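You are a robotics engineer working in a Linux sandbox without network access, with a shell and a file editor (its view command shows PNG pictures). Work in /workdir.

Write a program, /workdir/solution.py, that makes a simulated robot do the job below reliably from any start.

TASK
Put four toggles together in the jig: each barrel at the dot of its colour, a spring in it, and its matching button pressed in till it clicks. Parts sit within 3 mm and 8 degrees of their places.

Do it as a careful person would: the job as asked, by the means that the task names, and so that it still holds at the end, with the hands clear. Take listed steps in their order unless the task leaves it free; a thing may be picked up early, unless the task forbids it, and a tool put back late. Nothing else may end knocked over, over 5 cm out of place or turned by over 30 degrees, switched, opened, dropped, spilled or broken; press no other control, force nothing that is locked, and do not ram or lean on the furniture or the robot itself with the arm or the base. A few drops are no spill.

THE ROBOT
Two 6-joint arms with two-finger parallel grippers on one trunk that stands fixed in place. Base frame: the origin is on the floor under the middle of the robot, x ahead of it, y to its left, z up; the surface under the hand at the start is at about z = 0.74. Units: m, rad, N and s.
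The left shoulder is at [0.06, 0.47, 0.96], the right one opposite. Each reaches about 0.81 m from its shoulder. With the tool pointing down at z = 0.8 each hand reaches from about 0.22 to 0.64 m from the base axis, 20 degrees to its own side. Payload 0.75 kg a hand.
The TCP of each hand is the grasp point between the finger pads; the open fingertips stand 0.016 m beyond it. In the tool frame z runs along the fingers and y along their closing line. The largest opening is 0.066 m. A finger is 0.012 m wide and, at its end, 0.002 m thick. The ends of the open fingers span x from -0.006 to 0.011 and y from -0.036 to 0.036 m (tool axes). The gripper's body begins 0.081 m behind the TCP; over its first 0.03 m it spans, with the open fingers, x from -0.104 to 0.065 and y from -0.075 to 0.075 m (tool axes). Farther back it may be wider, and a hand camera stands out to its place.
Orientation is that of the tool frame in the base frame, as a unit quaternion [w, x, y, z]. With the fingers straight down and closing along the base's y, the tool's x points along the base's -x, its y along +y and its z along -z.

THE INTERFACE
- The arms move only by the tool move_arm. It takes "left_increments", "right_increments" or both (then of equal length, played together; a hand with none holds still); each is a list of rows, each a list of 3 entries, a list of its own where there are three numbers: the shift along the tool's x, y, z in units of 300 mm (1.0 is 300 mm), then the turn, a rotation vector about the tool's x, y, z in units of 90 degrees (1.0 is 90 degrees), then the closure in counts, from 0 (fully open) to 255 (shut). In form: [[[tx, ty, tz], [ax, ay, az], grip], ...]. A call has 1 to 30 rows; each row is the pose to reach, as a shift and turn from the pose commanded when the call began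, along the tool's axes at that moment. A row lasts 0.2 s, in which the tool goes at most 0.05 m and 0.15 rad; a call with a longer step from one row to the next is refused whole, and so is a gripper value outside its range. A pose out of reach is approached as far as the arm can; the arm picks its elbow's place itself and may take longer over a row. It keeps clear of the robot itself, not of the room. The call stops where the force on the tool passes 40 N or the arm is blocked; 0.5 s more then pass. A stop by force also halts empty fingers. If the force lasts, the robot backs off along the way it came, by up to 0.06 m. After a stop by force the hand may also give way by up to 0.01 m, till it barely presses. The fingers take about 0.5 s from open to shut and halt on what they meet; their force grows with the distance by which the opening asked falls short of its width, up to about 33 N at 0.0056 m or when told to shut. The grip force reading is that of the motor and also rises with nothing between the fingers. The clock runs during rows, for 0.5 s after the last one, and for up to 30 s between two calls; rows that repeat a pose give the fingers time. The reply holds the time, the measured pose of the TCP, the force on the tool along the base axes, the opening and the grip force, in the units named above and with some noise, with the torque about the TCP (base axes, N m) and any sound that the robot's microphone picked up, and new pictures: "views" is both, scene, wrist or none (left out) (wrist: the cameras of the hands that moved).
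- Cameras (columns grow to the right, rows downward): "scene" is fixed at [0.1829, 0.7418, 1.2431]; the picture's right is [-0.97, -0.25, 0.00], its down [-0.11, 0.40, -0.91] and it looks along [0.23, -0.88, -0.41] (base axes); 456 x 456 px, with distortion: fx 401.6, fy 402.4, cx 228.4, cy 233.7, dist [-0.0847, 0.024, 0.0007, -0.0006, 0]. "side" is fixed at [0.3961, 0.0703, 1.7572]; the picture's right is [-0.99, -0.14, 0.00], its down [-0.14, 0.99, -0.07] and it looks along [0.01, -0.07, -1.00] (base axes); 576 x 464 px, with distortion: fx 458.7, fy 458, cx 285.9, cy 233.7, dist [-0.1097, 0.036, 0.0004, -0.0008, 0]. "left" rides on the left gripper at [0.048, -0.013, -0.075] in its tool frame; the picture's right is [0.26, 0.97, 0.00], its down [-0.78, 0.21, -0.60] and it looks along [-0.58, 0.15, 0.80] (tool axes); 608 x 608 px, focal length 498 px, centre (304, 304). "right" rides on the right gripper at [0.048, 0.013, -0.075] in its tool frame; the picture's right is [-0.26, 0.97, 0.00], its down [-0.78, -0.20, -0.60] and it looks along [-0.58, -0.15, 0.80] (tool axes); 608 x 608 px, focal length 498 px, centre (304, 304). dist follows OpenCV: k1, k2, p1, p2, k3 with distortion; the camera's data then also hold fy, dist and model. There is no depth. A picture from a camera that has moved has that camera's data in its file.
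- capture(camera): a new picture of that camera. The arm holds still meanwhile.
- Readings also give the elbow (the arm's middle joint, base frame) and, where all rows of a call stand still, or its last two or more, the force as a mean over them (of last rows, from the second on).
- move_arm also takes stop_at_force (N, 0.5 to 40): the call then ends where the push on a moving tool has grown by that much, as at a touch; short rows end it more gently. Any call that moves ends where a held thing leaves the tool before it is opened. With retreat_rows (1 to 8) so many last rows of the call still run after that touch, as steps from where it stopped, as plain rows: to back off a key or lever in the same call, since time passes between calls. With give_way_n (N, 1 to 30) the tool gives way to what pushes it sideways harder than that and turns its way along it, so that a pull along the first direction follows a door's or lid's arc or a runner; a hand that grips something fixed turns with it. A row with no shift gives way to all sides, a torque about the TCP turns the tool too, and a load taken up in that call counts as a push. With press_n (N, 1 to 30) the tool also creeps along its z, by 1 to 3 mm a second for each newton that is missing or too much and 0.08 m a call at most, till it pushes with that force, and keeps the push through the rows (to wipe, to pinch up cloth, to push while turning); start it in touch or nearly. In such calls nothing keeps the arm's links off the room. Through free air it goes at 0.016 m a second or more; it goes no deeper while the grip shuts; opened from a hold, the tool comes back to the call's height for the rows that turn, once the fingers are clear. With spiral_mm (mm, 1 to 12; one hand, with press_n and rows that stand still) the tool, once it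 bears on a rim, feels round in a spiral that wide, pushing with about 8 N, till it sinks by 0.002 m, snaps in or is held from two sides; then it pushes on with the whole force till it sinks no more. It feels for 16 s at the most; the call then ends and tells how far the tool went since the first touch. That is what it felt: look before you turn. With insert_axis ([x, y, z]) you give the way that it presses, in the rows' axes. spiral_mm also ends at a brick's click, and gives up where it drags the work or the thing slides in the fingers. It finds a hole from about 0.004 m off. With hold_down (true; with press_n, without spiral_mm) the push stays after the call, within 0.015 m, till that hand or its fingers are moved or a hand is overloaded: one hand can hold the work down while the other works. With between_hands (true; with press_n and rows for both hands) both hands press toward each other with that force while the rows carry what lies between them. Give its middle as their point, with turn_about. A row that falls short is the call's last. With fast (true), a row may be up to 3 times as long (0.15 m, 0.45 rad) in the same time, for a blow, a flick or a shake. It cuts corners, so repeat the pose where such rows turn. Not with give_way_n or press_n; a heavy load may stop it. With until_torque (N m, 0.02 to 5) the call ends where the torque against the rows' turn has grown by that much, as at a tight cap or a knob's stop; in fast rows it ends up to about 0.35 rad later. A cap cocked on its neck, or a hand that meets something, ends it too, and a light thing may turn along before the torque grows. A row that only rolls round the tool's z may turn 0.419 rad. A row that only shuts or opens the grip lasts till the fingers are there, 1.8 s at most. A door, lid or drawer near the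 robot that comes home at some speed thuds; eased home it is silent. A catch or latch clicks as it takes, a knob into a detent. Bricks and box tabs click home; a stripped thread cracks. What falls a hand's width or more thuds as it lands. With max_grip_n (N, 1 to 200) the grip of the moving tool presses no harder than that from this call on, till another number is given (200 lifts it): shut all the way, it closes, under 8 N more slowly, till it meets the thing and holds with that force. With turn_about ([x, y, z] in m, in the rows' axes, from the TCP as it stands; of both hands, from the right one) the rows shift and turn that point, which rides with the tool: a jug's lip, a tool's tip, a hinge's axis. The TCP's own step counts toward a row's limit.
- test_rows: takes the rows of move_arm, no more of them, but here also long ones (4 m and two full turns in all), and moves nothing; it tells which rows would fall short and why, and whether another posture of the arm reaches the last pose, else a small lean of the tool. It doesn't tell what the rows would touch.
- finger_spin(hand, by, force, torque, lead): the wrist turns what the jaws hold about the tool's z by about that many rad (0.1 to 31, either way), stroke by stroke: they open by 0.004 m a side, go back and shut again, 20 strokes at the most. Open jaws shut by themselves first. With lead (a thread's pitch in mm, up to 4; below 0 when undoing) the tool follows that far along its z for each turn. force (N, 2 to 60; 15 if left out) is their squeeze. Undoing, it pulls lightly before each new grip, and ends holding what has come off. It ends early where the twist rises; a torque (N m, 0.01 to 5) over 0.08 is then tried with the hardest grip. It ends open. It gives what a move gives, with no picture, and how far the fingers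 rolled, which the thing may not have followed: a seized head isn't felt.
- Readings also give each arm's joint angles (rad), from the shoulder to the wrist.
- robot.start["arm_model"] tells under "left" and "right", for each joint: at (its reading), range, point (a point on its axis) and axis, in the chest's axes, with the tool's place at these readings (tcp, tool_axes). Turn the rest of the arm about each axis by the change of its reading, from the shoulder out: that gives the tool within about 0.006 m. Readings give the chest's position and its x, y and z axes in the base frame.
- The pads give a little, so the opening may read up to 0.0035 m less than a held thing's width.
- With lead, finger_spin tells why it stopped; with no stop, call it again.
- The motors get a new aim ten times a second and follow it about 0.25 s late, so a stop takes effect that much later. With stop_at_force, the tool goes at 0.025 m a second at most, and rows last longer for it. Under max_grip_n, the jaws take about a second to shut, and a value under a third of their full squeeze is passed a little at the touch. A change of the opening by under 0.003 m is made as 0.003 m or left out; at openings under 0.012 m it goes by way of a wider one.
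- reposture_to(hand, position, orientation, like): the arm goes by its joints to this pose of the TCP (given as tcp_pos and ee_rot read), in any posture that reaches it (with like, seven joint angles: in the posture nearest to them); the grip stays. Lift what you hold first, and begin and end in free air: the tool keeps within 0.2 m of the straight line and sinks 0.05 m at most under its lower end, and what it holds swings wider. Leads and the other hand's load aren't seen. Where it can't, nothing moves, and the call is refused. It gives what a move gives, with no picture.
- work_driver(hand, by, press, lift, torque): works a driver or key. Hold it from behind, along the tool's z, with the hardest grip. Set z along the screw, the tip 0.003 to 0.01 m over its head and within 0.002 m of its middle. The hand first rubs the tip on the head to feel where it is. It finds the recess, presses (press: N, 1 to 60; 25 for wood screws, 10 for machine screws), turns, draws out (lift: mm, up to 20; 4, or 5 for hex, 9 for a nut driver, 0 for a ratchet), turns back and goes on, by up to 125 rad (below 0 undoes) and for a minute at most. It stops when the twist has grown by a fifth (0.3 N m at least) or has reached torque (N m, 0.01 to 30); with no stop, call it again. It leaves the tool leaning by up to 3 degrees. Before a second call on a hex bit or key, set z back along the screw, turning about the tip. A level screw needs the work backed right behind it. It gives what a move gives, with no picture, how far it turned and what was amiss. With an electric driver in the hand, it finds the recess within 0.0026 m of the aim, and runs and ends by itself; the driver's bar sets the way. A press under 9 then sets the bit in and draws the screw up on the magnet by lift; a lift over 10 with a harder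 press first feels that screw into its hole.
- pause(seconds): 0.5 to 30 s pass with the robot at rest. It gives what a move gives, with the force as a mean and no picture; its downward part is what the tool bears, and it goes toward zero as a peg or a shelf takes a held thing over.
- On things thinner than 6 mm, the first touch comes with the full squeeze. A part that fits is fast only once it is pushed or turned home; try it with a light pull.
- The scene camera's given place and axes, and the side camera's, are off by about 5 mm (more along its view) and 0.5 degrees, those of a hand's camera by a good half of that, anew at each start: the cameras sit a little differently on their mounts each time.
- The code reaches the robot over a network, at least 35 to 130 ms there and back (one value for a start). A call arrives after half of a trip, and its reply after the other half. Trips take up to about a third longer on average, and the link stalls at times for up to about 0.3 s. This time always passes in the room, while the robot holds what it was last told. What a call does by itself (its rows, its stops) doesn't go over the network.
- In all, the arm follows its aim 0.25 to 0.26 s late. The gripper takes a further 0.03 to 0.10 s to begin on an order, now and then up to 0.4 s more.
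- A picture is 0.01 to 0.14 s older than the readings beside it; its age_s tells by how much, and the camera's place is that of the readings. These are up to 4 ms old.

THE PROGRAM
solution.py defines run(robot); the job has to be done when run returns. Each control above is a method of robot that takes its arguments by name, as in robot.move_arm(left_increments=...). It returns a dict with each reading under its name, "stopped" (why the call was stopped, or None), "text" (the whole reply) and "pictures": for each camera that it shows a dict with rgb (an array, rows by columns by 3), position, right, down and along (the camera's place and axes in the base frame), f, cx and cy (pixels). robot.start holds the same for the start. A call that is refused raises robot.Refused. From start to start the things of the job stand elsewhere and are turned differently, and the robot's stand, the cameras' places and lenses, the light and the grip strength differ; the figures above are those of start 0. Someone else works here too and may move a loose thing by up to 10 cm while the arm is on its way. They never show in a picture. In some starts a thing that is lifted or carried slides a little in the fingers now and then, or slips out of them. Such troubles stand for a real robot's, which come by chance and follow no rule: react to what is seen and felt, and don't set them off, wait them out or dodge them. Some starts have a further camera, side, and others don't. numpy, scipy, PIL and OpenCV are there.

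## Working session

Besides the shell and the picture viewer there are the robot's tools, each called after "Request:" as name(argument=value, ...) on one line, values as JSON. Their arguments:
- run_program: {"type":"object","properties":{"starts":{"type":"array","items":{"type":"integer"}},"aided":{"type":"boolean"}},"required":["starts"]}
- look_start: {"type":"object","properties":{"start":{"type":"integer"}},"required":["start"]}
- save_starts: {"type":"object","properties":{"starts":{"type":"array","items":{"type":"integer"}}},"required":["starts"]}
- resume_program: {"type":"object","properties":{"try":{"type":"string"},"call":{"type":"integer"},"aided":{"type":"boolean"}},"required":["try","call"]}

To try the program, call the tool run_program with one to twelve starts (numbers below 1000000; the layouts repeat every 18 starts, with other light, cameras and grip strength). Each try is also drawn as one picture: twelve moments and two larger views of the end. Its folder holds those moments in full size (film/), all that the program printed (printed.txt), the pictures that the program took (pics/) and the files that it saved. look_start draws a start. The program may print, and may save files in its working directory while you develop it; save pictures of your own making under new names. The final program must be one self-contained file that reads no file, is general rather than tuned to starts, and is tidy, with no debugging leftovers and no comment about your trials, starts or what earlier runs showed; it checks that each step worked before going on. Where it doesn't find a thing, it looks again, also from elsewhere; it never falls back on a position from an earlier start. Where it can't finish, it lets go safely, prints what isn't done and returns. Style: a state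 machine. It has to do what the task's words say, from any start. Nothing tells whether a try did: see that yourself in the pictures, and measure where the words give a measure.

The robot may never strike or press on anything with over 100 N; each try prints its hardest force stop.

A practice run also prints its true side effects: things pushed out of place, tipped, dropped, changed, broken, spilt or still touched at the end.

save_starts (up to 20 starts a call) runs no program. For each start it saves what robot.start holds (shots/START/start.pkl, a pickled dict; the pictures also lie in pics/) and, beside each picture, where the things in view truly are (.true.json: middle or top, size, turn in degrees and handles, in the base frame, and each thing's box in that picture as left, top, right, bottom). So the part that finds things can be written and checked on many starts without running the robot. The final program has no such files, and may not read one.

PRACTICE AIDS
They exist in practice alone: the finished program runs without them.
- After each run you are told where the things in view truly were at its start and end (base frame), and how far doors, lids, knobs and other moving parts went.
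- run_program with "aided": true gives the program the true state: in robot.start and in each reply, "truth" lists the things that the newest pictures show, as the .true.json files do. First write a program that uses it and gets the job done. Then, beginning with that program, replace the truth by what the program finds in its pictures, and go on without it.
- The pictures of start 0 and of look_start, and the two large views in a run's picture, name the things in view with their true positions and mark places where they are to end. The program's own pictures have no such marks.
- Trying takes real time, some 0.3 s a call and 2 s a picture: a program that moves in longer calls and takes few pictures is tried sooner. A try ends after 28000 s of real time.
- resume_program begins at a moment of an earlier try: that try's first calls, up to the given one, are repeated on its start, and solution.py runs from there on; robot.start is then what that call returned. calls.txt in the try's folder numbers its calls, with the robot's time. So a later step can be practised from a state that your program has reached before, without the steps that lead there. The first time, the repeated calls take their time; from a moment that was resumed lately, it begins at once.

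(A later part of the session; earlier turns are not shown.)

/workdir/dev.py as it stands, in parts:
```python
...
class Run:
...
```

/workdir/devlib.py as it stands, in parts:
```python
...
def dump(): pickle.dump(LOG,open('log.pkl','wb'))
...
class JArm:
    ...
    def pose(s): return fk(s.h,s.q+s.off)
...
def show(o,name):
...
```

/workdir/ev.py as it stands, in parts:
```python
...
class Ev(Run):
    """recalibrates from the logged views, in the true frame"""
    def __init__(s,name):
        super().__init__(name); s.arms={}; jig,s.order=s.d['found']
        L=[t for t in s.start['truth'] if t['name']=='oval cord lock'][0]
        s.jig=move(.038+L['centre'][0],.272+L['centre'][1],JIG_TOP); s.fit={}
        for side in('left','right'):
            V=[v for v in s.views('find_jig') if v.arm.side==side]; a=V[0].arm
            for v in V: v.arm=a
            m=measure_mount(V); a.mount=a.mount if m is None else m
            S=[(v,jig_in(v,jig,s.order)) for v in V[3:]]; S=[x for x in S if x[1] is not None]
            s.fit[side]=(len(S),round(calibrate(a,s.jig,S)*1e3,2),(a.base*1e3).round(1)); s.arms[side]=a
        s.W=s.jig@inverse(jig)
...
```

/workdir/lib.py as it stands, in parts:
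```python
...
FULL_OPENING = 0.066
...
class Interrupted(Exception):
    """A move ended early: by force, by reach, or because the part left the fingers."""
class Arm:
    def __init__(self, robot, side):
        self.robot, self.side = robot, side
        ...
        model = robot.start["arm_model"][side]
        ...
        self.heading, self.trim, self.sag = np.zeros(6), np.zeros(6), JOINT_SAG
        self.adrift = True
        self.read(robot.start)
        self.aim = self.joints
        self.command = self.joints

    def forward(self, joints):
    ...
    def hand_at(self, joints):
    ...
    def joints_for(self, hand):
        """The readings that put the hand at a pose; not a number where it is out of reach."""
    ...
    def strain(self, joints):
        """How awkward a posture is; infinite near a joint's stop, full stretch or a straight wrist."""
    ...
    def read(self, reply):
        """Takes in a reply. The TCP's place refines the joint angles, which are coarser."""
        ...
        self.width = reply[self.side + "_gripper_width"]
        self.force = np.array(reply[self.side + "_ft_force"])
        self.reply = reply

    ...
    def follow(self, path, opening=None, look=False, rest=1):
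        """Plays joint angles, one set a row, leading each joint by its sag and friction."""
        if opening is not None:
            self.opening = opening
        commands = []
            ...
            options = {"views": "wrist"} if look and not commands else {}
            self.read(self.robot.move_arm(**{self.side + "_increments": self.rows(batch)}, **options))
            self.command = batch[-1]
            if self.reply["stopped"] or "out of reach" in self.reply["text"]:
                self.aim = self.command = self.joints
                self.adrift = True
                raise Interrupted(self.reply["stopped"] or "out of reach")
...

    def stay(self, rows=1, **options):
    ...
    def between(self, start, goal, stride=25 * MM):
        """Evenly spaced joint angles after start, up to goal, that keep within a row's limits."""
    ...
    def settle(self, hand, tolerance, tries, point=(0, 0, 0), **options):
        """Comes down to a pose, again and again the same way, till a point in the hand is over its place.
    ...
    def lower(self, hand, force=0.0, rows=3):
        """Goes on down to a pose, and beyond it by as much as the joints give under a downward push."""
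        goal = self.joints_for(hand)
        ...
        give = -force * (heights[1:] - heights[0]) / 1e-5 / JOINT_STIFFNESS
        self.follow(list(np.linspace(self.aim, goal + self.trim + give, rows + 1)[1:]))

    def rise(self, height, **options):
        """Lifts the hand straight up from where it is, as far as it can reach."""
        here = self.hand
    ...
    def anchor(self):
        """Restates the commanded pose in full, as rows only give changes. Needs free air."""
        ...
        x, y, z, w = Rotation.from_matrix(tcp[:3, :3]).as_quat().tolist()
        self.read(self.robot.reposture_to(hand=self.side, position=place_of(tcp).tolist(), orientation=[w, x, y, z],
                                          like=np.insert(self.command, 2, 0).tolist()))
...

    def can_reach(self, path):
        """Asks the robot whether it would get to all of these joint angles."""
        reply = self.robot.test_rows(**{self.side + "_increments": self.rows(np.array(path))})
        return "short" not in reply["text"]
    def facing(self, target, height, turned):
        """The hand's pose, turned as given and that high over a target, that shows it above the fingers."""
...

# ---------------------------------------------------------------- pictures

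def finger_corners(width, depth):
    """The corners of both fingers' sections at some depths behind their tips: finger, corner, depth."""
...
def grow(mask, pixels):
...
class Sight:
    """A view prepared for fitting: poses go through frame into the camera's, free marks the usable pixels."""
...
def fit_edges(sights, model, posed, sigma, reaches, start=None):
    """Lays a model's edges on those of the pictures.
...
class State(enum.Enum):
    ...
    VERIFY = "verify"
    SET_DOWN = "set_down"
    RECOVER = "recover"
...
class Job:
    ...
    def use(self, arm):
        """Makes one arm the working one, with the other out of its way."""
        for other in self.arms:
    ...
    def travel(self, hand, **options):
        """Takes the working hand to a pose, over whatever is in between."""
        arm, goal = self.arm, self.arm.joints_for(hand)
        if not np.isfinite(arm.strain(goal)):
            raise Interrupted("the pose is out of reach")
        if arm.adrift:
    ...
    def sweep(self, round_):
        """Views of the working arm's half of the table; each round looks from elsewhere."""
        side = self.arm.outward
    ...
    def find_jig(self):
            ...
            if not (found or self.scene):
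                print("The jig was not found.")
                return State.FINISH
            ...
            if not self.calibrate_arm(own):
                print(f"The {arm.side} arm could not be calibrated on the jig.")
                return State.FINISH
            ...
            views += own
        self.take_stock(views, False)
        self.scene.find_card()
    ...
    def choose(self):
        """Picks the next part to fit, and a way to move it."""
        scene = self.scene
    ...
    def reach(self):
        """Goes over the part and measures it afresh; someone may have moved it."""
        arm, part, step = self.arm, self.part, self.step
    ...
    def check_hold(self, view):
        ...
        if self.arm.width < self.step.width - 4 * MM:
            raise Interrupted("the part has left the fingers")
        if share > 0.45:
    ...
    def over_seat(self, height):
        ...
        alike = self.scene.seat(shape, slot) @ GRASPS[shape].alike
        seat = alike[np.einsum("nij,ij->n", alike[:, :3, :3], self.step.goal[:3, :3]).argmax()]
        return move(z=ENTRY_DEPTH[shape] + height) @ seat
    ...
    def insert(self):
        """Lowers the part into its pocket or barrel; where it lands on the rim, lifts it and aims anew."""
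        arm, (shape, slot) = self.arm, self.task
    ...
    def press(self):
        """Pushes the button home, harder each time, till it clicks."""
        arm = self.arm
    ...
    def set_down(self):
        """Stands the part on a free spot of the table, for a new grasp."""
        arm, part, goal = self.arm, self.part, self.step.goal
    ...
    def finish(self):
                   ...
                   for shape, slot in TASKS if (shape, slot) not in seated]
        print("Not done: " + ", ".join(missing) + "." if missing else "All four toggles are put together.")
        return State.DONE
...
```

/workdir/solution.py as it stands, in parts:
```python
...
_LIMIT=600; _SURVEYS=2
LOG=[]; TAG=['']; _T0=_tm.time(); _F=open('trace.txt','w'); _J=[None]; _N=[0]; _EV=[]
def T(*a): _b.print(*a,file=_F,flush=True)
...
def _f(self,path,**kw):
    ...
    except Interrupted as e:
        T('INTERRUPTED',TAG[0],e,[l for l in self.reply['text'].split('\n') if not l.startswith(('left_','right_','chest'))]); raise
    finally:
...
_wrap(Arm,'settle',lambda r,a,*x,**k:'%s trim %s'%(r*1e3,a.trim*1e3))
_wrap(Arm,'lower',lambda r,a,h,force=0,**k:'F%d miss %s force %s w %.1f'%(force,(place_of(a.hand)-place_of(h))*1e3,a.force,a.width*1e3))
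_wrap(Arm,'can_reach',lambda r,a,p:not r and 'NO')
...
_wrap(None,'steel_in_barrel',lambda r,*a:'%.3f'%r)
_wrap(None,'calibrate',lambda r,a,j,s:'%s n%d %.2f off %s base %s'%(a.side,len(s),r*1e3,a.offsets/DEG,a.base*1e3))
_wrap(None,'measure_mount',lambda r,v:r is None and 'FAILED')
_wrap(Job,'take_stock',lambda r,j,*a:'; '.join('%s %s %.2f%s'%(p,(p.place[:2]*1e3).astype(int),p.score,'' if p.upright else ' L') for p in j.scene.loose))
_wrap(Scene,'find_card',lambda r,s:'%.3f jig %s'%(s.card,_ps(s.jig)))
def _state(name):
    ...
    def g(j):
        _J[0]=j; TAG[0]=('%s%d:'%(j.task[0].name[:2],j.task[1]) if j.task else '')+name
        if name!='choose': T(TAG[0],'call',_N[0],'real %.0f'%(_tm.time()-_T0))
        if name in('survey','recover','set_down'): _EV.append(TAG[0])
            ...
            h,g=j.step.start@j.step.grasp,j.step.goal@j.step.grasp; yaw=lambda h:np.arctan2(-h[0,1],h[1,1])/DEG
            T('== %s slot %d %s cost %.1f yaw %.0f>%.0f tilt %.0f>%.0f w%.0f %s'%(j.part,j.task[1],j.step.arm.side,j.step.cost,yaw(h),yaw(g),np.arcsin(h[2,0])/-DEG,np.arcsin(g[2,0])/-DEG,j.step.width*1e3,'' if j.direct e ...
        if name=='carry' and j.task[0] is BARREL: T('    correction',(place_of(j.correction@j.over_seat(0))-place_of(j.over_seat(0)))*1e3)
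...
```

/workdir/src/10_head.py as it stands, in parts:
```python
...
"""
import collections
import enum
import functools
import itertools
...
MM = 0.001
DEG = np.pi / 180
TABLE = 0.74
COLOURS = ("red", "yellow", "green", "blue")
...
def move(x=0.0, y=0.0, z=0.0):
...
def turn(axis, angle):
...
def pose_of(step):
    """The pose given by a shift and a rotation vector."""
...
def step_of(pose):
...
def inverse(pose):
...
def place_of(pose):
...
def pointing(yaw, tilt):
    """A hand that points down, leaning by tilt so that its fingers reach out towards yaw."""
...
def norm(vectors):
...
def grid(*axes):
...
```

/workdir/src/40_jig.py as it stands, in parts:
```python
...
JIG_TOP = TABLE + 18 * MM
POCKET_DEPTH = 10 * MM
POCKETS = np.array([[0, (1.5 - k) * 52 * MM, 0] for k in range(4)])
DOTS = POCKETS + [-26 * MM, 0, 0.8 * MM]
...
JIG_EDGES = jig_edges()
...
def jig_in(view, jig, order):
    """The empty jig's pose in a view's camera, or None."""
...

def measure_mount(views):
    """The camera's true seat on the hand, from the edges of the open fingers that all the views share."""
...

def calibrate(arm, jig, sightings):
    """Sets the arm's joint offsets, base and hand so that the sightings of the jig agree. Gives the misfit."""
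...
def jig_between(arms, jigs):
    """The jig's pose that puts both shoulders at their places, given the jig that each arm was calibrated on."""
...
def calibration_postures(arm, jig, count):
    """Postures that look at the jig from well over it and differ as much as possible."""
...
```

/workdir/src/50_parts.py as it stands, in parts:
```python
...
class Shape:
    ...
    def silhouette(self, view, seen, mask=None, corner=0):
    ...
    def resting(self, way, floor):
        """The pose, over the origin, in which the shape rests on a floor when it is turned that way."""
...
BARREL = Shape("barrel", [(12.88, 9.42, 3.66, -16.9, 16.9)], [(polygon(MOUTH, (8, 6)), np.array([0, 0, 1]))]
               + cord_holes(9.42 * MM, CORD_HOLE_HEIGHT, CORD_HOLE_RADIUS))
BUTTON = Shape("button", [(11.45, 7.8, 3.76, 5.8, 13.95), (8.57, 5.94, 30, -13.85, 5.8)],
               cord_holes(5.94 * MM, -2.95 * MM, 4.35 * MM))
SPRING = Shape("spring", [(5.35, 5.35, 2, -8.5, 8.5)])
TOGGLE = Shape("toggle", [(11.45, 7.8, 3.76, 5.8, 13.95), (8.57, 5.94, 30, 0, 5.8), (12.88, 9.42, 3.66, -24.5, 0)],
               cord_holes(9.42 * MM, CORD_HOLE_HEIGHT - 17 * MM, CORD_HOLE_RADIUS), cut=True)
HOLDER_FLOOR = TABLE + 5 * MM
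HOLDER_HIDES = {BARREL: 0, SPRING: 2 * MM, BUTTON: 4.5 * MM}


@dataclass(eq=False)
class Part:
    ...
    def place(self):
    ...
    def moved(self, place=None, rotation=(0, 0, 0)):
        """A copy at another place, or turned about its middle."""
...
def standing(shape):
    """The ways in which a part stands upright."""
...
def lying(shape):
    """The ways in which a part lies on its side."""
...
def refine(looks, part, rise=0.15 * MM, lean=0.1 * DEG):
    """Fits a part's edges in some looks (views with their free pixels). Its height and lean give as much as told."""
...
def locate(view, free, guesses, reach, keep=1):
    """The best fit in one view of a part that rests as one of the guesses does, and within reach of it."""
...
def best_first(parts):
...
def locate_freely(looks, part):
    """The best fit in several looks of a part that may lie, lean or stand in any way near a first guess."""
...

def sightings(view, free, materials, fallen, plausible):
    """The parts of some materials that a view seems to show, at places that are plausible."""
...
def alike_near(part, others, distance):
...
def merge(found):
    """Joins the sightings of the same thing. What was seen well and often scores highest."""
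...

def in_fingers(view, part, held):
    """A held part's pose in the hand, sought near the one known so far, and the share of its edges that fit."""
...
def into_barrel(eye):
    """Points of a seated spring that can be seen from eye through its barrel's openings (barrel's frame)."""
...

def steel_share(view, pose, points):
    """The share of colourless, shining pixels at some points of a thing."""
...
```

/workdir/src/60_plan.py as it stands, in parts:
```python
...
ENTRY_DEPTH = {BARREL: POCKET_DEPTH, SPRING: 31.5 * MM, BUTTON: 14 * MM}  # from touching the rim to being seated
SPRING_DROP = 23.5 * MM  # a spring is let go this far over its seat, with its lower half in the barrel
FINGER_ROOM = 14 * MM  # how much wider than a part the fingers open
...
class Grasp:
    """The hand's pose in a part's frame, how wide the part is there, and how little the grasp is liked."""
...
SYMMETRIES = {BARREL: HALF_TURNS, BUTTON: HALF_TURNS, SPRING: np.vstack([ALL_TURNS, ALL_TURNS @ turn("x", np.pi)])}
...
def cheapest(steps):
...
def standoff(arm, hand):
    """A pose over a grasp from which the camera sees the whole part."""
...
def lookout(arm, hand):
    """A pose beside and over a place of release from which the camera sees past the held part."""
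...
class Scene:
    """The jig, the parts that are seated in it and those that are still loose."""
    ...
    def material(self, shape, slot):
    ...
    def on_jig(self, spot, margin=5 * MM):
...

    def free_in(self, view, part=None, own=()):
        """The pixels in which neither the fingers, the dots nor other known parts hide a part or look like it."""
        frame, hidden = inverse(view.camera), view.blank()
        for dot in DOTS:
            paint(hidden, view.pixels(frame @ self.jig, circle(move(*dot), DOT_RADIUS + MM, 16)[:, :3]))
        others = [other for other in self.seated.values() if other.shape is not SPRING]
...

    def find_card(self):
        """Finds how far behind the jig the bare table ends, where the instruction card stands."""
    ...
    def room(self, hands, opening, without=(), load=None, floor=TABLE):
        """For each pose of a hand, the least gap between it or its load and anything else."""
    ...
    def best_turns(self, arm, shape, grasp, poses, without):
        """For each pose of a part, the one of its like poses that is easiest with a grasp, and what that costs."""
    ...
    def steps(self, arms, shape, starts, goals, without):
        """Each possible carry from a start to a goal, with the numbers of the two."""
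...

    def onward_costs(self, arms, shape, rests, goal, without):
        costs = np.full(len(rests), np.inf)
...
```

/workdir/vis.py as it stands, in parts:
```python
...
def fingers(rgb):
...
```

```bash
cd /workdir && cat > src/70_job.py <<'E'
# ---------------------------------------------------------------- the job

class State(enum.Enum):
    """Each state is a method of Job that gives the next state."""
    CALIBRATE = "calibrate"
    CHOOSE = "choose"
    SURVEY = "survey"
    EXAMINE = "examine"
    REACH = "reach"
    GRASP = "grasp"
    CARRY = "carry"
    INSERT = "insert"
    PRESS = "press"
    VERIFY = "verify"
    PUSH_HOME = "push_home"
    SET_DOWN = "set_down"
    RECOVER = "recover"
    INSPECT = "inspect"
    FINISH = "finish"
    DONE = "done"


TASKS = [(shape, slot) for shape in (BARREL, SPRING, BUTTON) for slot in range(4)]
GOOD = 0.72  # the least score of a part seen from close by
NUDGES = np.array([(0, 0), (0, 0), (1, 0), (-1, 0), (0, 1.2), (0, -1.2), (2, 0), (-2, 0)]) * MM
MOST_GRASPS, MOST_SURVEYS, MOST_STOPS = 12, 8, 30  # for each task, and for the whole job


class Job:
    def __init__(self, robot):
        self.arms = [Arm(robot, "left"), Arm(robot, "right")]
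        self.arm = self.scene = self.task = self.part = self.step = self.look = None
        self.held = None  # the part's pose in the hand
        self.correction = np.eye(4)  # from where the jig is thought to be to where the camera now sees it
        self.grasps, self.surveys, self.pushes = (collections.Counter() for _ in range(3))
        self.rejected = []  # sightings that a closer look did not bear out

    def run(self):
        state, stops = State.CALIBRATE, 0
        while state is not State.DONE:
            try:
                state = getattr(self, state.value)()
            except Exception as reason:
                print(f"The step '{state.value}' ended early: {reason}")
                stops += 1
                state = State.RECOVER if stops < MOST_STOPS else State.FINISH

    # ---- moving and looking

    def use(self, arm):
        """Makes one arm the working one, with the other out of its way."""
        for other in self.arms:
            if other is not arm and self.arm in (other, None):
                self.arm = other
                self.travel(move(0.32, 0.5 * other.outward, 1.0) @ pointing(0, 0), opening=FULL_OPENING)
        self.arm = arm

    def travel(self, hand, **options):
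        """Takes the working hand to a pose, over whatever is in between."""
        arm, goal = self.arm, self.arm.joints_for(hand)
        if not np.isfinite(arm.strain(goal)):
            raise Interrupted("the pose is out of reach")
        if arm.adrift:
            arm.anchor()
        opening, without, load = max(arm.opening, options.get("opening", 0)), [], None
        if self.held is not None:
            without, load = [self.part], carry(self.held, grid(*[(-1, 0, 1)] * 3) * self.part.shape.half)
        routes = []
        for lift in (0, 0.01, 0.02, 0.03, 0.05, 0.08, 0.12):
            up, over = (arm.joints_for(move(z=lift) @ arm.hand_at(joints)) for joints in (arm.aim, goal))
            if np.isfinite([up, over]).all():
                across = [up] + arm.between(up, over)
                hands = arm.hand_at(np.array(across))
                gap = self.scene.room(hands, opening, without, load, TABLE + 26 * MM).min() if self.scene else 1
                path = arm.between(arm.aim, up) + across + arm.between(over, goal, 15 * MM)
                routes.append((min(gap, 14 * MM), -lift, path))
        arm.sag, arm.trim = arm.sag - 0.25 * arm.trim, np.zeros(6)
        return arm.follow(max(routes, key=lambda route: route[:2])[2], **options)

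    def look_at(self, target, height, yaws, tilts, merit=None):
        """A view of a target, best with the first of the yaws and tilts (degrees); None if the arm gets to none."""
        arm, (yaw, tilt) = self.arm, grid(yaws, tilts).T
        hands = arm.facing(np.asarray(target), height, pointing(yaw * DEG, tilt * DEG))
        costs = arm.strain(arm.joints_for(hands)) + np.abs(yaw - yaws[0]) / 60 + np.abs(tilt - tilts[0]) / 40
        if self.scene:
            costs[self.scene.room(hands, FULL_OPENING) < 10 * MM] = np.inf
        if merit:
            costs -= [merit(hand @ arm.mount) if np.isfinite(cost) else 0 for hand, cost in zip(hands, costs)]
        for index in np.argsort(costs)[:5]:
            if np.isfinite(costs[index]) and arm.can_reach([arm.joints_for(hands[index])]):
                return self.travel(hands[index], opening=FULL_OPENING, look=True)
        return None

    def look_around(self, target, height, turns):
        """Views of a target from some directions, given in degrees from the arm's own."""
        ahead = np.arctan2(*(target - self.arm.shoulder)[1::-1]) / DEG
        views = (self.look_at(target, height, ahead + angle * np.array([1, 0.75, 1.25, 0.5]), (20, 10, 30, 0, 40, 50))
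                 for angle in turns)
        return filter(None, views)

    def sweep(self, round_):
        """Views of the working arm's half of the table; each round looks from elsewhere."""
        side = self.arm.outward
        x, yaw, height = [(0.41, 95, 0.27), (0.36, 50, 0.22), (0.48, 70, 0.2), (0.33, 110, 0.22)][round_ % 4]
        middle = self.scene.jig[1, 3] if self.scene else -0.05
        views = [self.look_at([x, middle + side * y, TABLE], height, -side * (yaw + np.array([0, -20, 20, -40])),
                              (0, 10, 20, 30, 40)) for y in (0.27, 0.16, 0.05)]
        return list(filter(None, views))

    # ---- finding things

    def calibrate(self):
        """Finds the jig, calibrates each arm on it, and lists the parts."""
        views, jigs, sighted = [], [], []
        for arm in self.arms:
            self.use(arm)
            own, found = [], None
            for round_ in range(4):
                own += self.sweep(round_)
                found = next(filter(None, map(spot_jig, own)), None)
                if found or self.scene:
                    break
            if not (found or self.scene):
                print("The jig was not found.")
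                return State.FINISH
            self.scene = Scene(*found) if found else self.scene
            sighted.append(self.study_jig(own))
            if sighted[-1] is None:
                print(f"The {arm.side} arm could not be calibrated on the jig.")
                return State.FINISH
            views += own
            jigs.append(self.scene.jig)
        self.scene.jig = jig_between(self.arms, jigs)
        for arm, sightings in zip(self.arms, sighted):
            calibrate(arm, self.scene.jig, sightings)
        self.take_stock(views, fallen=False)
        self.scene.find_card()
        return State.CHOOSE

    def study_jig(self, views):
        """Looks at the jig from many sides till the arm's calibration fits. Gives the sightings, or None."""
        arm, scene, seen = self.arm, self.scene, []
        postures = calibration_postures(arm, scene.jig, 14)
        for batch, least, tolerance in ((postures[:7], 6, 1 * MM), (postures[7:], 4, 2.5 * MM)):
            while batch:
                joints = batch.pop(int(norm(np.array(batch) - arm.aim).argmin()))
                if arm.can_reach([joints]):
                    view = self.travel(arm.hand_at(joints), look=True)
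                    seen.append((view, jig_in(view, scene.jig, scene.order)))
            mount = measure_mount(views + [view for view, _ in seen])
            arm.mount = arm.mount if mount is None else mount
            good = [sighting for sighting in seen if sighting[1] is not None]
            if len(good) >= least and calibrate(arm, scene.jig, good) < tolerance:
                return good
        return None

    def take_stock(self, views, fallen):
        """Lists anew the loose parts that are still needed; fallen allows for any pose, and on the jig too."""
        scene = self.scene
        needed = collections.Counter((task[0], scene.material(*task)) for task in TASKS if task not in scene.seated)
        materials = sorted({material for _, material in needed})

        def plausible(spot, on_wood):
            return fallen if scene.on_jig(spot) else on_wood and spot[0] > 0.15 and abs(spot[1]) < 0.6

        found = merge([part for view in views for part in parts_in(view, scene.free_in(view), materials, fallen, plausible)])
        for part in found:
            doubts = len(alike_near(part, self.rejected, 12 * MM))
            part.sure &= not (doubts or fallen and (part.score < 0.8 or scene.on_jig(part.place)))
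            part.score -= 0.12 * doubts
        scene.views, scene.loose = views, []
        for part in best_first(found):
            if needed[part.shape, part.material] > 0 and part.score > 0.4:
                needed[part.shape, part.material] -= 1
                scene.loose.append(part)

    def survey(self):
        """Looks for the loose parts again: where the last one was, then all over the table."""
        views = list(self.look_around(self.part.place * [1, 1, 0] + [0, 0, TABLE], 0.14, (-45, 45))) if self.part else []
        for arm in sorted(self.arms, key=lambda arm: arm is not self.arm):
            self.use(arm)
            views += self.sweep(self.surveys[self.task])
        self.surveys[self.task] += 1
        self.take_stock(views, fallen=True)
        return State.CHOOSE

    def examine(self):
        """Looks at a part of unknown pose from several sides."""
        scene, part, looks = self.scene, self.part, []
        for arm in sorted(self.arms, key=lambda arm: norm(arm.shoulder - part.place)):
            if len(looks) < 2:
                self.use(arm)
                looks += [(view, scene.free_in(view, part)) for view in self.look_around(part.place, 60 * MM, (-70, 0, 70))]
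        found = identify(looks, part) if len(looks) > 1 else replace(part, score=0.0)
        if found.score < GOOD or found.shape is not part.shape:
            return self.reject()
        part.pose, part.sunk, part.score, part.sure = found.pose, found.sunk, found.score, True
        return State.CHOOSE

    def reject(self):
        self.rejected.append(replace(self.part))
        return State.SURVEY

    # ---- taking a part

    def open_tasks(self):
        seated = self.scene.seated
        return [task for task, before in zip(TASKS, [None] * 4 + TASKS)
                if task not in seated and (before is None or before in seated)
                and self.grasps[task] < MOST_GRASPS and self.surveys[task] < MOST_SURVEYS]

    def in_the_way(self):
        """The parts that the hand needn't keep off: its own, and those that it goes into."""
        return [self.part] + [part for (_, slot), part in self.scene.seated.items() if slot == self.task[1]]

    def choose(self):
        """Picks the next part to fit, and a way to move it."""
        scene, tasks = self.scene, self.open_tasks()
        if not tasks:
            return State.INSPECT
        self.task = shape, slot = tasks[0]
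        release = move(z=SPRING_DROP if shape is SPRING else 0) @ scene.seat(shape, slot)
        parts = [part for part in scene.loose if (part.shape, part.material) == (shape, scene.material(shape, slot))]
        for part in sorted(best_first(parts), key=lambda part: not (part.sure and part.upright)):
            self.part = part
            if not part.sure:
                return State.EXAMINE
            for step in scene.routes(self.arms, part, release, self.in_the_way()):
                arm, first, last = step.arm, step.start @ step.grasp.hand, step.goal @ step.grasp.hand
                self.use(arm)
                if all(arm.can_reach(arm.joints_for(np.array([aside(arm, hand), hand])))
                       for aside, hand in ((standoff, first), (lookout, last))):
                    self.grasps[self.task] += 1
                    part.pose, self.step = step.start, step
                    return State.REACH
        return State.SURVEY

    def reach(self):
        """Goes over the part and measures it afresh; someone may have moved it."""
        arm, part, grasp = self.arm, self.part, self.step.grasp
        view = self.travel(standoff(arm, part.pose @ grasp.hand), opening=grasp.width + FINGER_ROOM, look=True)
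        self.look = view, self.scene.free_in(view, part)
        angles = (0,) if part.shape is SPRING and part.upright else (0, -10, 10)
        found = locate(*self.look, [part.moved(rotation=(0, 0, angle * DEG)) for angle in angles], 14 * MM)
        if found.score < GOOD:
            return self.reject()
        change = step_of(inverse(part.pose) @ found.pose)
        part.pose = found.pose
        return State.GRASP if norm(change[:3]) < 10 * MM and norm(change[3:]) < 10 * DEG else State.CHOOSE

    def grasp(self):
        """Brings the fingers around the part, checks that they are, shuts them and lifts it."""
        arm, part, grasp = self.arm, self.part, self.step.grasp
        for _ in range(3):
            arm.settle(part.pose @ grasp.hand, 1 * MM, 3)
            view = arm.stay(look=True)
            look = view, self.scene.free_in(view, part)
            found = locate(*look, [part], 6 * MM)
            if found.score < GOOD - 0.05:
                arm.rise(35 * MM)
                return self.reject()
            part.pose = found.pose
            if norm(place_of(part.pose @ grasp.hand) - place_of(view.hand)) < 1.8 * MM:
                break
        arm.stay(4, opening=0)
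        if abs(arm.width + MM - grasp.width) > 2.5 * MM:
            arm.stay(3, opening=grasp.width + FINGER_ROOM)
            arm.rise(35 * MM)
            return self.reject()
        gripped = inverse(view.hand) @ part.pose @ grasp.hand
        pitch = np.arctan2(gripped[0, 2], gripped[2, 2])
        self.held = move(gripped[0, 3], 0, gripped[2, 3]) @ turn("y", pitch) @ inverse(grasp.hand)
        self.scene.loose.remove(part)
        arm.rise(20 * MM)
        return State.CARRY if self.step.final else State.SET_DOWN

    # ---- putting it in

    def holding(self):
        return self.held is not None and self.arm.width > self.step.grasp.width - 4 * MM

    def check_hold(self, view):
        """Measures where the part now sits in the fingers. Gives how far its foot has moved."""
        if not self.holding():
            raise Interrupted("the part has left the fingers")
        foot = self.foot()
        held, share = in_fingers(view, self.part, self.held)
        self.held = held if share > 0.4 else self.held
        return norm(self.foot() - foot)

    def foot(self):
        """The end of the held part that goes first, in the hand."""
        return carry(self.held, [0, 0, -self.part.shape.half[2] * np.sign(self.step.goal[2, 2])])

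    def hand_over_seat(self, height):
        """The hand's pose that puts the part's foot at a height over the rim, turned as planned."""
        shape, slot = self.task
        alike = self.scene.seat(shape, slot) @ SYMMETRIES[shape]
        seat = alike[np.einsum("nij,ij->n", alike[:, :3, :3], self.step.goal[:3, :3]).argmax()]
        return self.correction @ move(z=ENTRY_DEPTH[shape] + height) @ seat @ inverse(self.held)

    def can_leave(self, hand):
        """Whether the part, as it sits in the fingers, can be let go with the hand at a pose."""
        postures = self.arm.joints_for(np.array([hand, move(z=20 * MM) @ hand, lookout(self.arm, hand)]))
        gap = self.scene.room(hand, self.step.grasp.width + FINGER_ROOM - 4 * MM, self.in_the_way())
        return np.isfinite(self.arm.strain(postures)).all() and gap > -1.5 * MM

    def carry(self):
        """Brings the part beside its place, and measures both from there."""
        arm, scene, (shape, slot) = self.arm, self.scene, self.task
        self.correction = np.eye(4)
        if not self.can_leave(self.hand_over_seat(-8 * MM)):
            return State.SET_DOWN
        view = self.travel(lookout(arm, self.hand_over_seat(3 * MM)), look=True)
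        self.check_hold(view)
        past_part = 1 - grow(shape.silhouette(view, inverse(arm.mount) @ self.held), 5)
        if shape is BARREL:
            self.correction = pocket_error(view, scene.free_in(view, dots=False) & past_part, scene.jig, slot)
        else:
            self.measure_barrel(view, past_part)
        return State.INSERT

    def measure_barrel(self, view, free=1):
        barrel = self.scene.seated[BARREL, self.task[1]]
        found = locate(view, self.scene.free_in(view, barrel) & free, [barrel], 3 * MM)
        if found.score > GOOD and norm(found.place - barrel.place) < 5 * MM:
            barrel.pose = found.pose
        return barrel

    def insert(self):
        """Lowers the part into its pocket or barrel; where it lands on the rim, lifts it and aims anew."""
        arm, shape = self.arm, self.task[0]
        for nudge in (move(*offset) for offset in NUDGES):
            for _ in range(3):
                if not self.can_leave(self.hand_over_seat(-8 * MM)):
                    arm.rise(15 * MM)
                    return State.SET_DOWN
                arm.settle(nudge @ self.hand_over_seat(3 * MM), 0.5 * MM, 6, self.foot())
                if self.check_hold(arm.stay(look=True)) < 0.8 * MM:
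                    break
            if all(arm.lower(nudge @ self.hand_over_seat(depth)) < 4.5 * MM for depth in (-2 * MM, -5 * MM, -8 * MM)):
                if shape is BUTTON:
                    return State.PRESS
                if shape is BARREL:
                    arm.lower(self.hand_over_seat(-POCKET_DEPTH), force=2)
                self.let_go()
                return State.VERIFY
            self.check_hold(arm.rise(10 * MM, look=True))
        return State.SET_DOWN

    def press_till_click(self, hand):
        for force in (4, 10, 16, 22, 28):
            if not self.arm.clicked:
                self.arm.lower(hand, force)

    def press(self):
        """Pushes the button home, harder each time, till it clicks."""
        self.arm.clicked = False
        self.press_till_click(self.hand_over_seat(-ENTRY_DEPTH[BUTTON]))
        self.let_go()
        return State.VERIFY

    def let_go(self):
        arm = self.arm
        arm.follow([arm.joints], rest=0)
        self.part.pose, self.held = arm.hand @ self.held, None
        arm.stay(3, opening=self.step.grasp.width + FINGER_ROOM - 4 * MM)
        arm.rise(16 * MM)

    def set_down(self):
        """Stands the part on a free spot of the table, for a new grasp."""
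        arm, part, step = self.arm, self.part, self.step
        for _ in range(3):
            if step.final or not self.can_leave(step.goal @ inverse(self.held)):
                step.goal, step.final = self.scene.best_rest(arm, part, self.held, step.grasp.width), False
            view = self.travel(lookout(arm, move(z=15 * MM) @ step.goal @ inverse(self.held)), look=True)
            self.check_hold(view)
            if self.can_leave(step.goal @ inverse(self.held)):
                break
        hand = step.goal @ inverse(self.held)
        arm.settle(move(z=4 * MM) @ hand, 2 * MM, 1)
        arm.lower(hand, force=3)
        self.let_go()
        part.pose, part.sunk, part.sure = step.goal, 0.0, True
        self.scene.loose.append(part)
        return State.CHOOSE

    # ---- checking

    def seen_in_place(self, shape, slot):
        """The barrel, or with BUTTON the whole toggle, as it is seen to stand in its place; or None."""
        scene, seat = self.scene, self.scene.seat(shape, slot)
        expected = Part(TOGGLE if shape is BUTTON else BARREL, scene.order[slot], seat,
                        0.0 if shape is BUTTON else POCKET_HIDES)
        own = [part for (_, other), part in scene.seated.items() if other == slot]
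        for view in self.look_around(expected.place, 55 * MM, np.array([45, 0, 70]) * self.arm.outward):
            found = locate(view, scene.free_in(view, expected, own), [expected], 4 * MM)
            if found.score > GOOD + 0.05 and norm(found.place - expected.place) < 4 * MM:
                return found
        return None

    def spring_in_barrel(self):
        """Whether a spring is seen deep in the barrel."""
        arm, barrel = self.arm, self.scene.seated[BARREL, self.task[1]]

        def inside(camera):
            return into_barrel(place_of(inverse(barrel.pose) @ camera))

        for yaws in ((0, 15, -15, 30, 45), (90, 75, 60, 105)):
            view = self.look_at(barrel.place + [0, 0, 12 * MM], 35 * MM, -arm.outward * np.array(yaws),
                                (0, -10, 10, 20, 30, 40), lambda camera: min(len(inside(camera)), 30) / 6)
            if view and steel_share(view, self.measure_barrel(view).pose, inside(view.camera)) > 0.06:
                return True
        return False

    def verify(self):
        """Looks whether the part is where it belongs."""
        scene, part, (shape, slot) = self.scene, self.part, self.task
        if shape is SPRING:
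            found = replace(part, pose=scene.seat(shape, slot)) if self.spring_in_barrel() else None
        else:
            found = self.seen_in_place(shape, slot)
        if found is None:
            return State.SURVEY
        if shape is BUTTON and not self.arm.clicked and self.pushes[self.task] < 2:
            return State.PUSH_HOME
        part.pose, part.sunk = found.pose, {BARREL: POCKET_HIDES, SPRING: 0.0, BUTTON: ENTRY_DEPTH[BUTTON]}[shape]
        scene.seated[self.task] = part
        return State.CHOOSE

    def push_home(self):
        """Presses with the shut fingertips on a button that sits in its barrel, but was not heard to click."""
        seat = self.scene.seat(*self.task)
        self.pushes[self.task] += 1
        step = cheapest(step for *_, step in self.scene.steps(self.arms, BUTTON, [seat], [seat], self.in_the_way()))[0]
        self.use(step.arm)
        hand = step.goal @ step.grasp.hand
        tips = finger_corners(0, [0]).reshape(-1, 3)
        tip = tips[carry(hand, tips)[:, 2].argmin()] * [1, 0, 1]
        hand = move(*(carry(seat, [0, 0, BUTTON.half[2]]) - carry(hand, tip))) @ hand
        self.travel(move(z=30 * MM) @ hand, opening=0)
        self.arm.settle(move(z=8 * MM) @ hand, 1 * MM, 4, tip)
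        self.arm.clicked = False
        self.press_till_click(hand)
        self.arm.rise(25 * MM)
        return State.VERIFY

    def recover(self):
        """After a step that ended early: gets clear, and goes on with the part if it is still held."""
        arm, scene = self.arm, self.scene
        arm.stay(2)
        if self.holding():
            self.check_hold(arm.rise(25 * MM, look=True))
            return State.CARRY if self.step.final else State.SET_DOWN
        if self.held is not None:
            self.part.pose, self.held = arm.hand @ self.held, None
        arm.rise(30 * MM)
        if not (scene and scene.views):
            return State.CALIBRATE
        near_seat = self.part and self.task not in scene.seated and norm(
            (self.part.place - place_of(scene.seat(*self.task)))[:2]) < 20 * MM
        return State.VERIFY if near_seat else State.SURVEY

    def inspect(self):
        """Looks once more at each finished toggle."""
        for slot in range(4):
            if (BUTTON, slot) in self.scene.seated and not self.seen_in_place(BUTTON, slot):
                del self.scene.seated[BUTTON, slot]
        return State.SURVEY if self.open_tasks() else State.FINISH

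    def finish(self):
        """Puts down what is still held, takes the hands clear and tells how it went."""
        for action in (self.set_down, self.let_go):
            with contextlib.suppress(Exception):
                if self.held is not None:
                    action()
        with contextlib.suppress(Exception):
            self.use(None)
        seated, order = (self.scene.seated, self.scene.order) if self.scene else ({}, COLOURS)
        missing = [f"the {shape.name} of the {order[slot]} toggle" for shape, slot in TASKS if (shape, slot) not in seated]
        print("Not done: " + ", ".join(missing) + "." if missing else "All four toggles are put together.")
        return State.DONE


def run(robot):
    Job(robot).run()
E
python3 - <<'E'
def sub(f,a,b,n=1):
    s=open(f).read(); assert a in s,(f,a); open(f,'w').write(s.replace(a,b) if n==0 else s.replace(a,b,n))
sub('src/10_head.py','import collections\n','import collections\nimport contextlib\n')
A='src/20_arm.py'
sub(A,"        self.adrift = True\n        self.read","        self.adrift, self.clicked = True, False\n        self.read")
sub(A,"""        self.force = np.array(reply[self.side + "_ft_force"])
""","""        self.clicked |= "snap" in reply["text"]
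""")
sub(A,"""        if opening is not None:
""","""        if not np.isfinite(path).all():
            raise Interrupted("the way is out of reach")
        if opening is not None:
""")
sub(A,'''"""Goes on down to a pose, and beyond it by as much as the joints give under a downward push."""''','''"""Goes down to a pose, and beyond it by what the joints give under a push. Gives how far over it it stays."""''')
sub(A,"""rows + 1)[1:]))

    def rise""","""rows + 1)[1:]))
        return self.hand[2, 3] - hand[2, 3]

    def rise""")
sub(A,"""        self.aim = self.joints
        self.command = self.joints
""","""        self.aim = self.command = self.joints
""")
P='src/50_parts.py'
sub(P,"def sightings(","def parts_in(")
sub(P,"BUTTON: 4.5 * MM}\n","BUTTON: 4.5 * MM}\nPOCKET_HIDES = POCKET_DEPTH - 0.5 * MM\n")
sub(P,"def parts_in(",'''def identify(looks, part):
    """The best fit in several looks of a part near a first guess: in any pose, or standing on or in something."""
    free_fit, shape = locate_freely(looks, part), part.shape
    levels = [(TABLE, 0.0), (JIG_TOP, 0.0), (JIG_TOP - POCKET_DEPTH, POCKET_HIDES), (HOLDER_FLOOR, HOLDER_HIDES[shape])]
    fits = [replace(free_fit, score=free_fit.score - 0.02)]
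    for floor, sunk in levels:
        guesses = [replace(part, pose=move(*free_fit.place[:2]) @ shape.resting(way, floor), sunk=sunk)
                   for way in standing(shape)]
        fits.append(refine(looks, locate(*looks[1], guesses, 10 * MM)))
    return best_first(fits)[0]


def parts_in(''')
sub('src/40_jig.py',"def measure_mount(",'''def pocket_error(view, free, jig, slot):
    """The small move that takes a pocket from where it is thought to be to where a view shows it."""
    edges, pocket = JIG_EDGES[norm(JIG_EDGES[:, :3] - POCKETS[slot]) < 70 * MM], jig @ move(*POCKETS[slot])
    seen, share, count = fit_edges([Sight(view, inverse(view.camera), free, view.smooth)], lambda _: edges,
                                   lambda x: pocket @ pose_of(x) @ move(*-POCKETS[slot]),
                                   [1 * MM] * 3 + [0.15 * DEG] * 3, (9, 6, 4, 2))
    return seen @ inverse(jig) if share > 0.5 and count > 20 else np.eye(4)


def measure_mount(''')
N='src/60_plan.py'
sub(N,"def free_in(self, view, part=None, own=()):","def free_in(self, view, part=None, own=(), dots=True):")
sub(N,"        for dot in DOTS:\n","        for dot in DOTS if dots else []:\n")
sub(N,"    def onward_costs(",'''    def best_rest(self, arm, part, held, width):
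        """Where an arm can leave a part, as it sits in the fingers: standing if it can, else lying."""
        for ways in (standing(part.shape), lying(part.shape)):
            rests = self.rests(part, ways)
            if rests:
                poses, costs = self.best_turns(arm, part.shape, Grasp(inverse(held), width, 0), rests, [part])
                if np.isfinite(costs).any():
                    return poses[costs.argmin()]
        raise Interrupted("there is no place to set the part down")

    def onward_costs(''')
J='src/70_job.py'
sub(J," or found.shape is not part.shape:",":")
E
cat > h_log.py <<'E'
import pickle as _pk, time as _tm, builtins as _b, traceback as _tb, sys as _sys
np.set_printoptions(precision=1,suppress=True,linewidth=200)
_LIMIT=900; _SURVEYS=4
LOG=[]; TAG=['']; _T0=_tm.time(); _F=open('trace.txt','w'); _J=[None]; _N=[0]; _EV=[]
def T(*a): _b.print(*a,file=_F,flush=True)
def print(*a):
    T('PRINT',*a); _EV.append(' '.join(map(str,a))[-60:])
    e=_sys.exc_info()[1]
    if e and not isinstance(e,Interrupted): T(_tb.format_exc()); _EV.append('BUG')
def _world():
    j=_J[0]; L=[t for t in j.arms[0].robot.start.get('truth') or [] if t['name']=='oval cord lock']
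    return j.scene.jig@move(-(.038+L[0]['centre'][0]),-(.272+L[0]['centre'][1]),-JIG_TOP) if L else np.eye(4)
def _truth(reply,name,P):
    L=[t for t in reply.get('truth') or [] if t['name'].replace('toggle ','')==name.replace('toggle','button')]
    if not L: return '-'
    W=_world(); t=min(L,key=lambda t:norm(carry(W,t['centre'])-place_of(P)))
    return 'err%s dy%.0f tt%d'%(((place_of(P)-carry(W,t['centre']))*1e3).round(1),0 if name=='spring' else ((np.arctan2(P[1,0],P[0,0])-np.arctan2(W[1,0],W[0,0]))/DEG-t['yaw']+90)%180-90,t['tilt'])
def _ps(P): return '%s y%.0f t%.0f'%((place_of(P)*1e3).round(1),np.arctan2(P[1,0],P[0,0])/DEG,np.arccos(np.clip(P[2,2],-1,1))/DEG)
_follow=Arm.follow
def _f(self,path,**kw):
    try: return _follow(self,path,**kw)
    except Interrupted as e:
        T('INTERRUPTED',TAG[0],e,_ps(self.hand),[l for l in self.reply['text'].split('\n') if not l.startswith(('left_','right_','chest'))]); raise
    finally:
        j=_J[0]; heard=[l for l in self.reply['text'].split('\n') if l.startswith('heard')]
        if heard: T('   ',heard)
        pic=kw.get('look') and self.reply.get('pictures')
        LOG.append(dict(tag=TAG[0],side=self.side,joints=self.joints,aim=self.aim,command=self.command,heading=self.heading,trim=self.trim,width=self.width,force=self.reply[self.side+'_ft_force'],offsets=self.offsets,base=self.base,mount=self.mount,pinch=self.pinch,
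            held=j and j.held,part=j and j.part and (j.part.shape.name,j.part.material,j.part.pose,j.part.sunk),call=_N[0],
            seated=j and j.scene and {(k[0].name,k[1]):(p.material,p.pose,p.sunk) for k,p in j.scene.seated.items()},loose=j and j.scene and [(p.shape.name,p.material,p.pose,p.sunk) for p in j.scene.loose],
            time=self.reply['time'],truth=self.reply.get('truth'),png=cv2.imencode('.png',np.asarray(self.reply['pictures'][self.side]['rgb']))[1] if pic else None))
Arm.follow=_f
def _wrap(owner,name,show):
    f=getattr(owner,name) if owner else globals()[name]
    def g(*a,**k):
        r=f(*a,**k); s=show(r,*a,**k)
        if s: T('   ',name,s)
        return r
    setattr(owner,name,g) if owner else globals().__setitem__(name,g)
_quiet=lambda:TAG[0].split(':')[-1] in('calibrate','survey','examine')
_show=lambda r,v:'%s %s k%.0f s%.2f | %s'%(r,_ps(r.pose),r.sunk*1e3,r.score,_truth(v.arm.reply,str(r),r.pose))
_wrap(Arm,'settle',lambda r,a,*x,**k:'%s'%(r*1e3))
_wrap(Arm,'lower',lambda r,a,h,force=0,**k:'F%d miss %s force %s'%(force,(place_of(a.hand)-place_of(h))*1e3,np.array(a.reply[a.side+'_ft_force'])))
_wrap(Arm,'can_reach',lambda r,a,p:not r and 'NO')
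_wrap(None,'locate',lambda r,v,*a,**k:not _quiet() and _show(r,v))
_wrap(None,'identify',lambda r,l,p:'n%d '%len(l)+_show(r,l[-1][0]))
_wrap(None,'in_fingers',lambda r,v,p,h:'d %s s%.2f w%.1f | %s'%(step_of(r[0]@inverse(h))*([1e3]*3+[57.3]*3),r[1],v.width*1e3,_truth(v.arm.reply,str(p),v.hand@r[0])))
_wrap(None,'steel_share',lambda r,v,p,q:'%.3f n%d'%(r,len(q)))
_wrap(None,'calibrate',lambda r,a,j,s:'%s n%d %.2f off %s base %s'%(a.side,len(s),r*1e3,a.offsets/DEG,a.base*1e3))
_wrap(None,'measure_mount',lambda r,v:r is None and 'FAILED')
_wrap(Job,'take_stock',lambda r,j,*a,**k:'; '.join('%s %s %.2f%s%s'%(str(p)[0]+p.shape.name[:2],(p.place[:2]*1e3).astype(int),p.score,'' if p.upright else ' L','' if p.sure else '?') for p in j.scene.loose))
_wrap(Scene,'find_card',lambda r,s:'%.3f jig %s'%(s.card,_ps(s.jig)))
class _Limit(BaseException): pass
def _state(name):
    f=getattr(Job,name)
    def g(j):
        _J[0]=j; TAG[0]=('%s%d:'%(j.task[0].name[:2],j.task[1]) if j.task else '')+name
        if name!='choose': T(TAG[0],'call',_N[0],'real %.0f'%(_tm.time()-_T0))
        if name in('survey','recover','set_down','examine','push_home'): _EV.append(TAG[0])
        if _tm.time()-_T0>_LIMIT or sum(e.endswith(':survey') for e in _EV)>_SURVEYS: raise _Limit()
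        r=f(j)
        if name=='choose' and r is State.REACH:
            h,g=j.step.start@j.step.grasp.hand,j.step.goal@j.step.grasp.hand; yaw=lambda h:np.arctan2(-h[0,1],h[1,1])/DEG; tilt=lambda h:np.arcsin(h[2,0])/-DEG
            T('== %s slot %d %s cost %.1f yaw %.0f>%.0f tilt %.0f>%.0f w%.0f %s'%(j.part,j.task[1],j.step.arm.side,j.step.cost,yaw(h),yaw(g),tilt(h),tilt(g),j.step.grasp.width*1e3,'' if j.step.final else 'VIA '+_ps(j.step.goal)))
        return r
    setattr(Job,name,g)
for _s in State:
    if _s is not State.DONE: _state(_s.value)
class _Count:
    def __init__(s,r): s._r=r; s.start=r.start
    def __getattr__(s,n):
        f=getattr(s._r,n)
        def g(**k): _N[0]+=1; return f(**k)
        return g if n in('move_arm','reposture_to','test_rows','pause','capture') else f
_run=run
def run(robot):
    try: _run(_Count(robot))
    except _Limit: _EV.append('LIMIT')
    finally:
        j=_J[0]; sc=j and j.scene
        _pk.dump(dict(log=LOG,start={k:v for k,v in robot.start.items() if k!='pictures'},found=sc and (sc.jig,sc.order),card=sc and sc.card),open('log.pkl','wb'))
        _b.print('real %.0f'%(_tm.time()-_T0),' | '.join(_EV)[-500:])
E
python3 build.py h_log.py; python3 -m pyflakes lib.py 2>&1 | head; python3 -c "
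from dev import *
print('text' in Run('010_start8').start)"
```

```text
1705 lines
python3.13: No module named pyflakes
True
```

Request:
run_program(starts=[8,0], aided=true)

```text
start 8: the program ran to its end; ended at 693 s after 395 calls; force stops 0; side effects: none; picture: runs/011_start8/film.png
truly, at the start (base frame, m): red toggle barrel middle [0.482, 0.031, 0.757], turned 3.0 degrees; toggle spring middle [0.432, -0.027, 0.753], turned -80.0 degrees; yellow toggle barrel middle [0.426, 0.067, 0.757], turned -7.0 degrees; toggle spring middle [0.438, -0.062, 0.753], turned -80.0 degrees; green toggle barrel middle [0.369, -0.076, 0.757], turned -117.0 degrees; toggle spring middle [0.444, -0.098, 0.753], turned -80.0 degrees; blue toggle barrel middle [0.332, 0.038, 0.757], turned -63.0 degrees; toggle spring middle [0.45, -0.133, 0.753], turned -80.0 degrees; red toggle button middle [0.402, -0.287, 0.759], turned -118.0 degrees; yellow toggle button middle [0.467, -0.267, 0.759], turned -118.0 degrees; green toggle button middle [0.424, -0.244, 0.759], turned -118.0 degrees; blue toggle button middle [0.444, -0.309, 0.759], turned -118.0 degrees; button holder middle [0.434, -0.277, 0.745], turned -118.0 degrees; spring holder middle [0.441, -0.08, 0.744], turned -80.0 degrees; strap buckle middle [0.36, -0.382, 0.746], turned -82.0 degrees; oval cord lock middle [0.5, -0.382, 0.746], turned -160.0 degrees
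truly, at the end (base frame, m): red toggle barrel middle [0.537, -0.033, 0.765], turned -90.0 degrees; toggle spring middle [0.537, -0.033, 0.759], turned -16.0 degrees; yellow toggle barrel middle [0.538, -0.084, 0.765], turned -90.0 degrees; toggle spring middle [0.538, -0.136, 0.759], turned -65.0 degrees; green toggle barrel middle [0.538, -0.137, 0.765], turned -90.0 degrees; toggle spring middle [0.537, -0.188, 0.759], turned -49.0 degrees; blue toggle barrel middle [0.538, -0.188, 0.765], turned -90.0 degrees; toggle spring middle [0.538, -0.085, 0.759], turned 13.0 degrees; red toggle button middle [0.537, -0.033, 0.782], turned -91.0 degrees; yellow toggle button middle [0.538, -0.084, 0.782], turned -90.0 degrees; green toggle button middle [0.538, -0.137, 0.782], turned -90.0 degrees; blue toggle button middle [0.538, -0.188, 0.782], turned -89.0 degrees; strap buckle middle [0.36, -0.382, 0.746], turned -82.0 degrees; half-round ring middle [0.43, -0.438, 0.745], turned -105.0 degrees; sample case middle [0.43, -0.61, 0.75], turned -90.0 degrees; folded green shorts middle [0.547, 0.513, 0.763], turned -89.0 degrees
real 275 All four toggles are put together.

start 0: the program ran to its end; ended at 1006 s after 467 calls; force stops 0; side effects: none; picture: runs/011_start0/film.png
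truly, at the start (base frame, m): red toggle barrel middle [0.504, 0.196, 0.757], turned -98.0 degrees; toggle spring middle [0.394, 0.058, 0.753], turned -102.0 degrees; yellow toggle barrel middle [0.399, 0.172, 0.757], turned -70.0 degrees; toggle spring middle [0.387, 0.023, 0.753], turned -102.0 degrees; green toggle barrel middle [0.318, 0.016, 0.757], turned -69.0 degrees; toggle spring middle [0.379, -0.012, 0.753], turned -102.0 degrees; blue toggle barrel middle [0.308, -0.032, 0.757], turned 36.0 degrees; toggle spring middle [0.371, -0.047, 0.753], turned -102.0 degrees; red toggle button middle [0.394, -0.189, 0.759], turned -116.0 degrees; yellow toggle button middle [0.458, -0.167, 0.759], turned -116.0 degrees; green toggle button middle [0.415, -0.146, 0.759], turned -116.0 degrees; blue toggle button middle [0.437, -0.21, 0.759], turned -116.0 degrees; spring holder middle [0.383, 0.005, 0.744], turned -102.0 degrees; button holder middle [0.426, -0.178, 0.745], turned -116.0 degrees; strap buckle middle [0.36, -0.282, 0.746], turned -82.0 degrees; oval cord lock middle [0.5, -0.282, 0.746], turned -160.0 degrees
truly, at the end (base frame, m): red toggle barrel middle [0.537, 0.069, 0.765], turned -90.0 degrees; toggle spring middle [0.333, 0.059, 0.748], turned -99.0 degrees; yellow toggle barrel middle [0.538, 0.016, 0.765], turned -90.0 degrees; green toggle barrel middle [0.538, -0.036, 0.765], turned -90.0 degrees; blue toggle barrel middle [0.538, -0.088, 0.765], turned -90.0 degrees; red toggle button middle [0.394, -0.189, 0.759], turned -116.0 degrees; yellow toggle button middle [0.458, -0.167, 0.759], turned -116.0 degrees; green toggle button middle [0.415, -0.146, 0.759], turned -116.0 degrees; blue toggle button middle [0.437, -0.21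, 0.759], turned -116.0 degrees; spring holder middle [0.382, 0.006, 0.744], turned -102.0 degrees; button holder middle [0.426, -0.178, 0.745], turned -116.0 degrees; white cord reel middle [0.468, 0.37, 0.761], turned -90.0 degrees; strap buckle middle [0.36, -0.282, 0.746], turned -82.0 degrees; orange cord reel middle [0.529, 0.37, 0.761], turned -90.0 degrees; folded green shorts middle [0.547, 0.613, 0.763], turned -89.0 degrees; reel holder middle [0.56, 0.45, 0.762], turned 0.0 degrees
real 470 ba1:survey | ba1:set_down | sp0:set_down | sp2:set_down | sp2:survey | sp2:set_down | sp2:set_down | sp3:examine | sp3:survey | sp3:examine | sp3:survey | sp3:examine | sp3:survey | LIMIT
```

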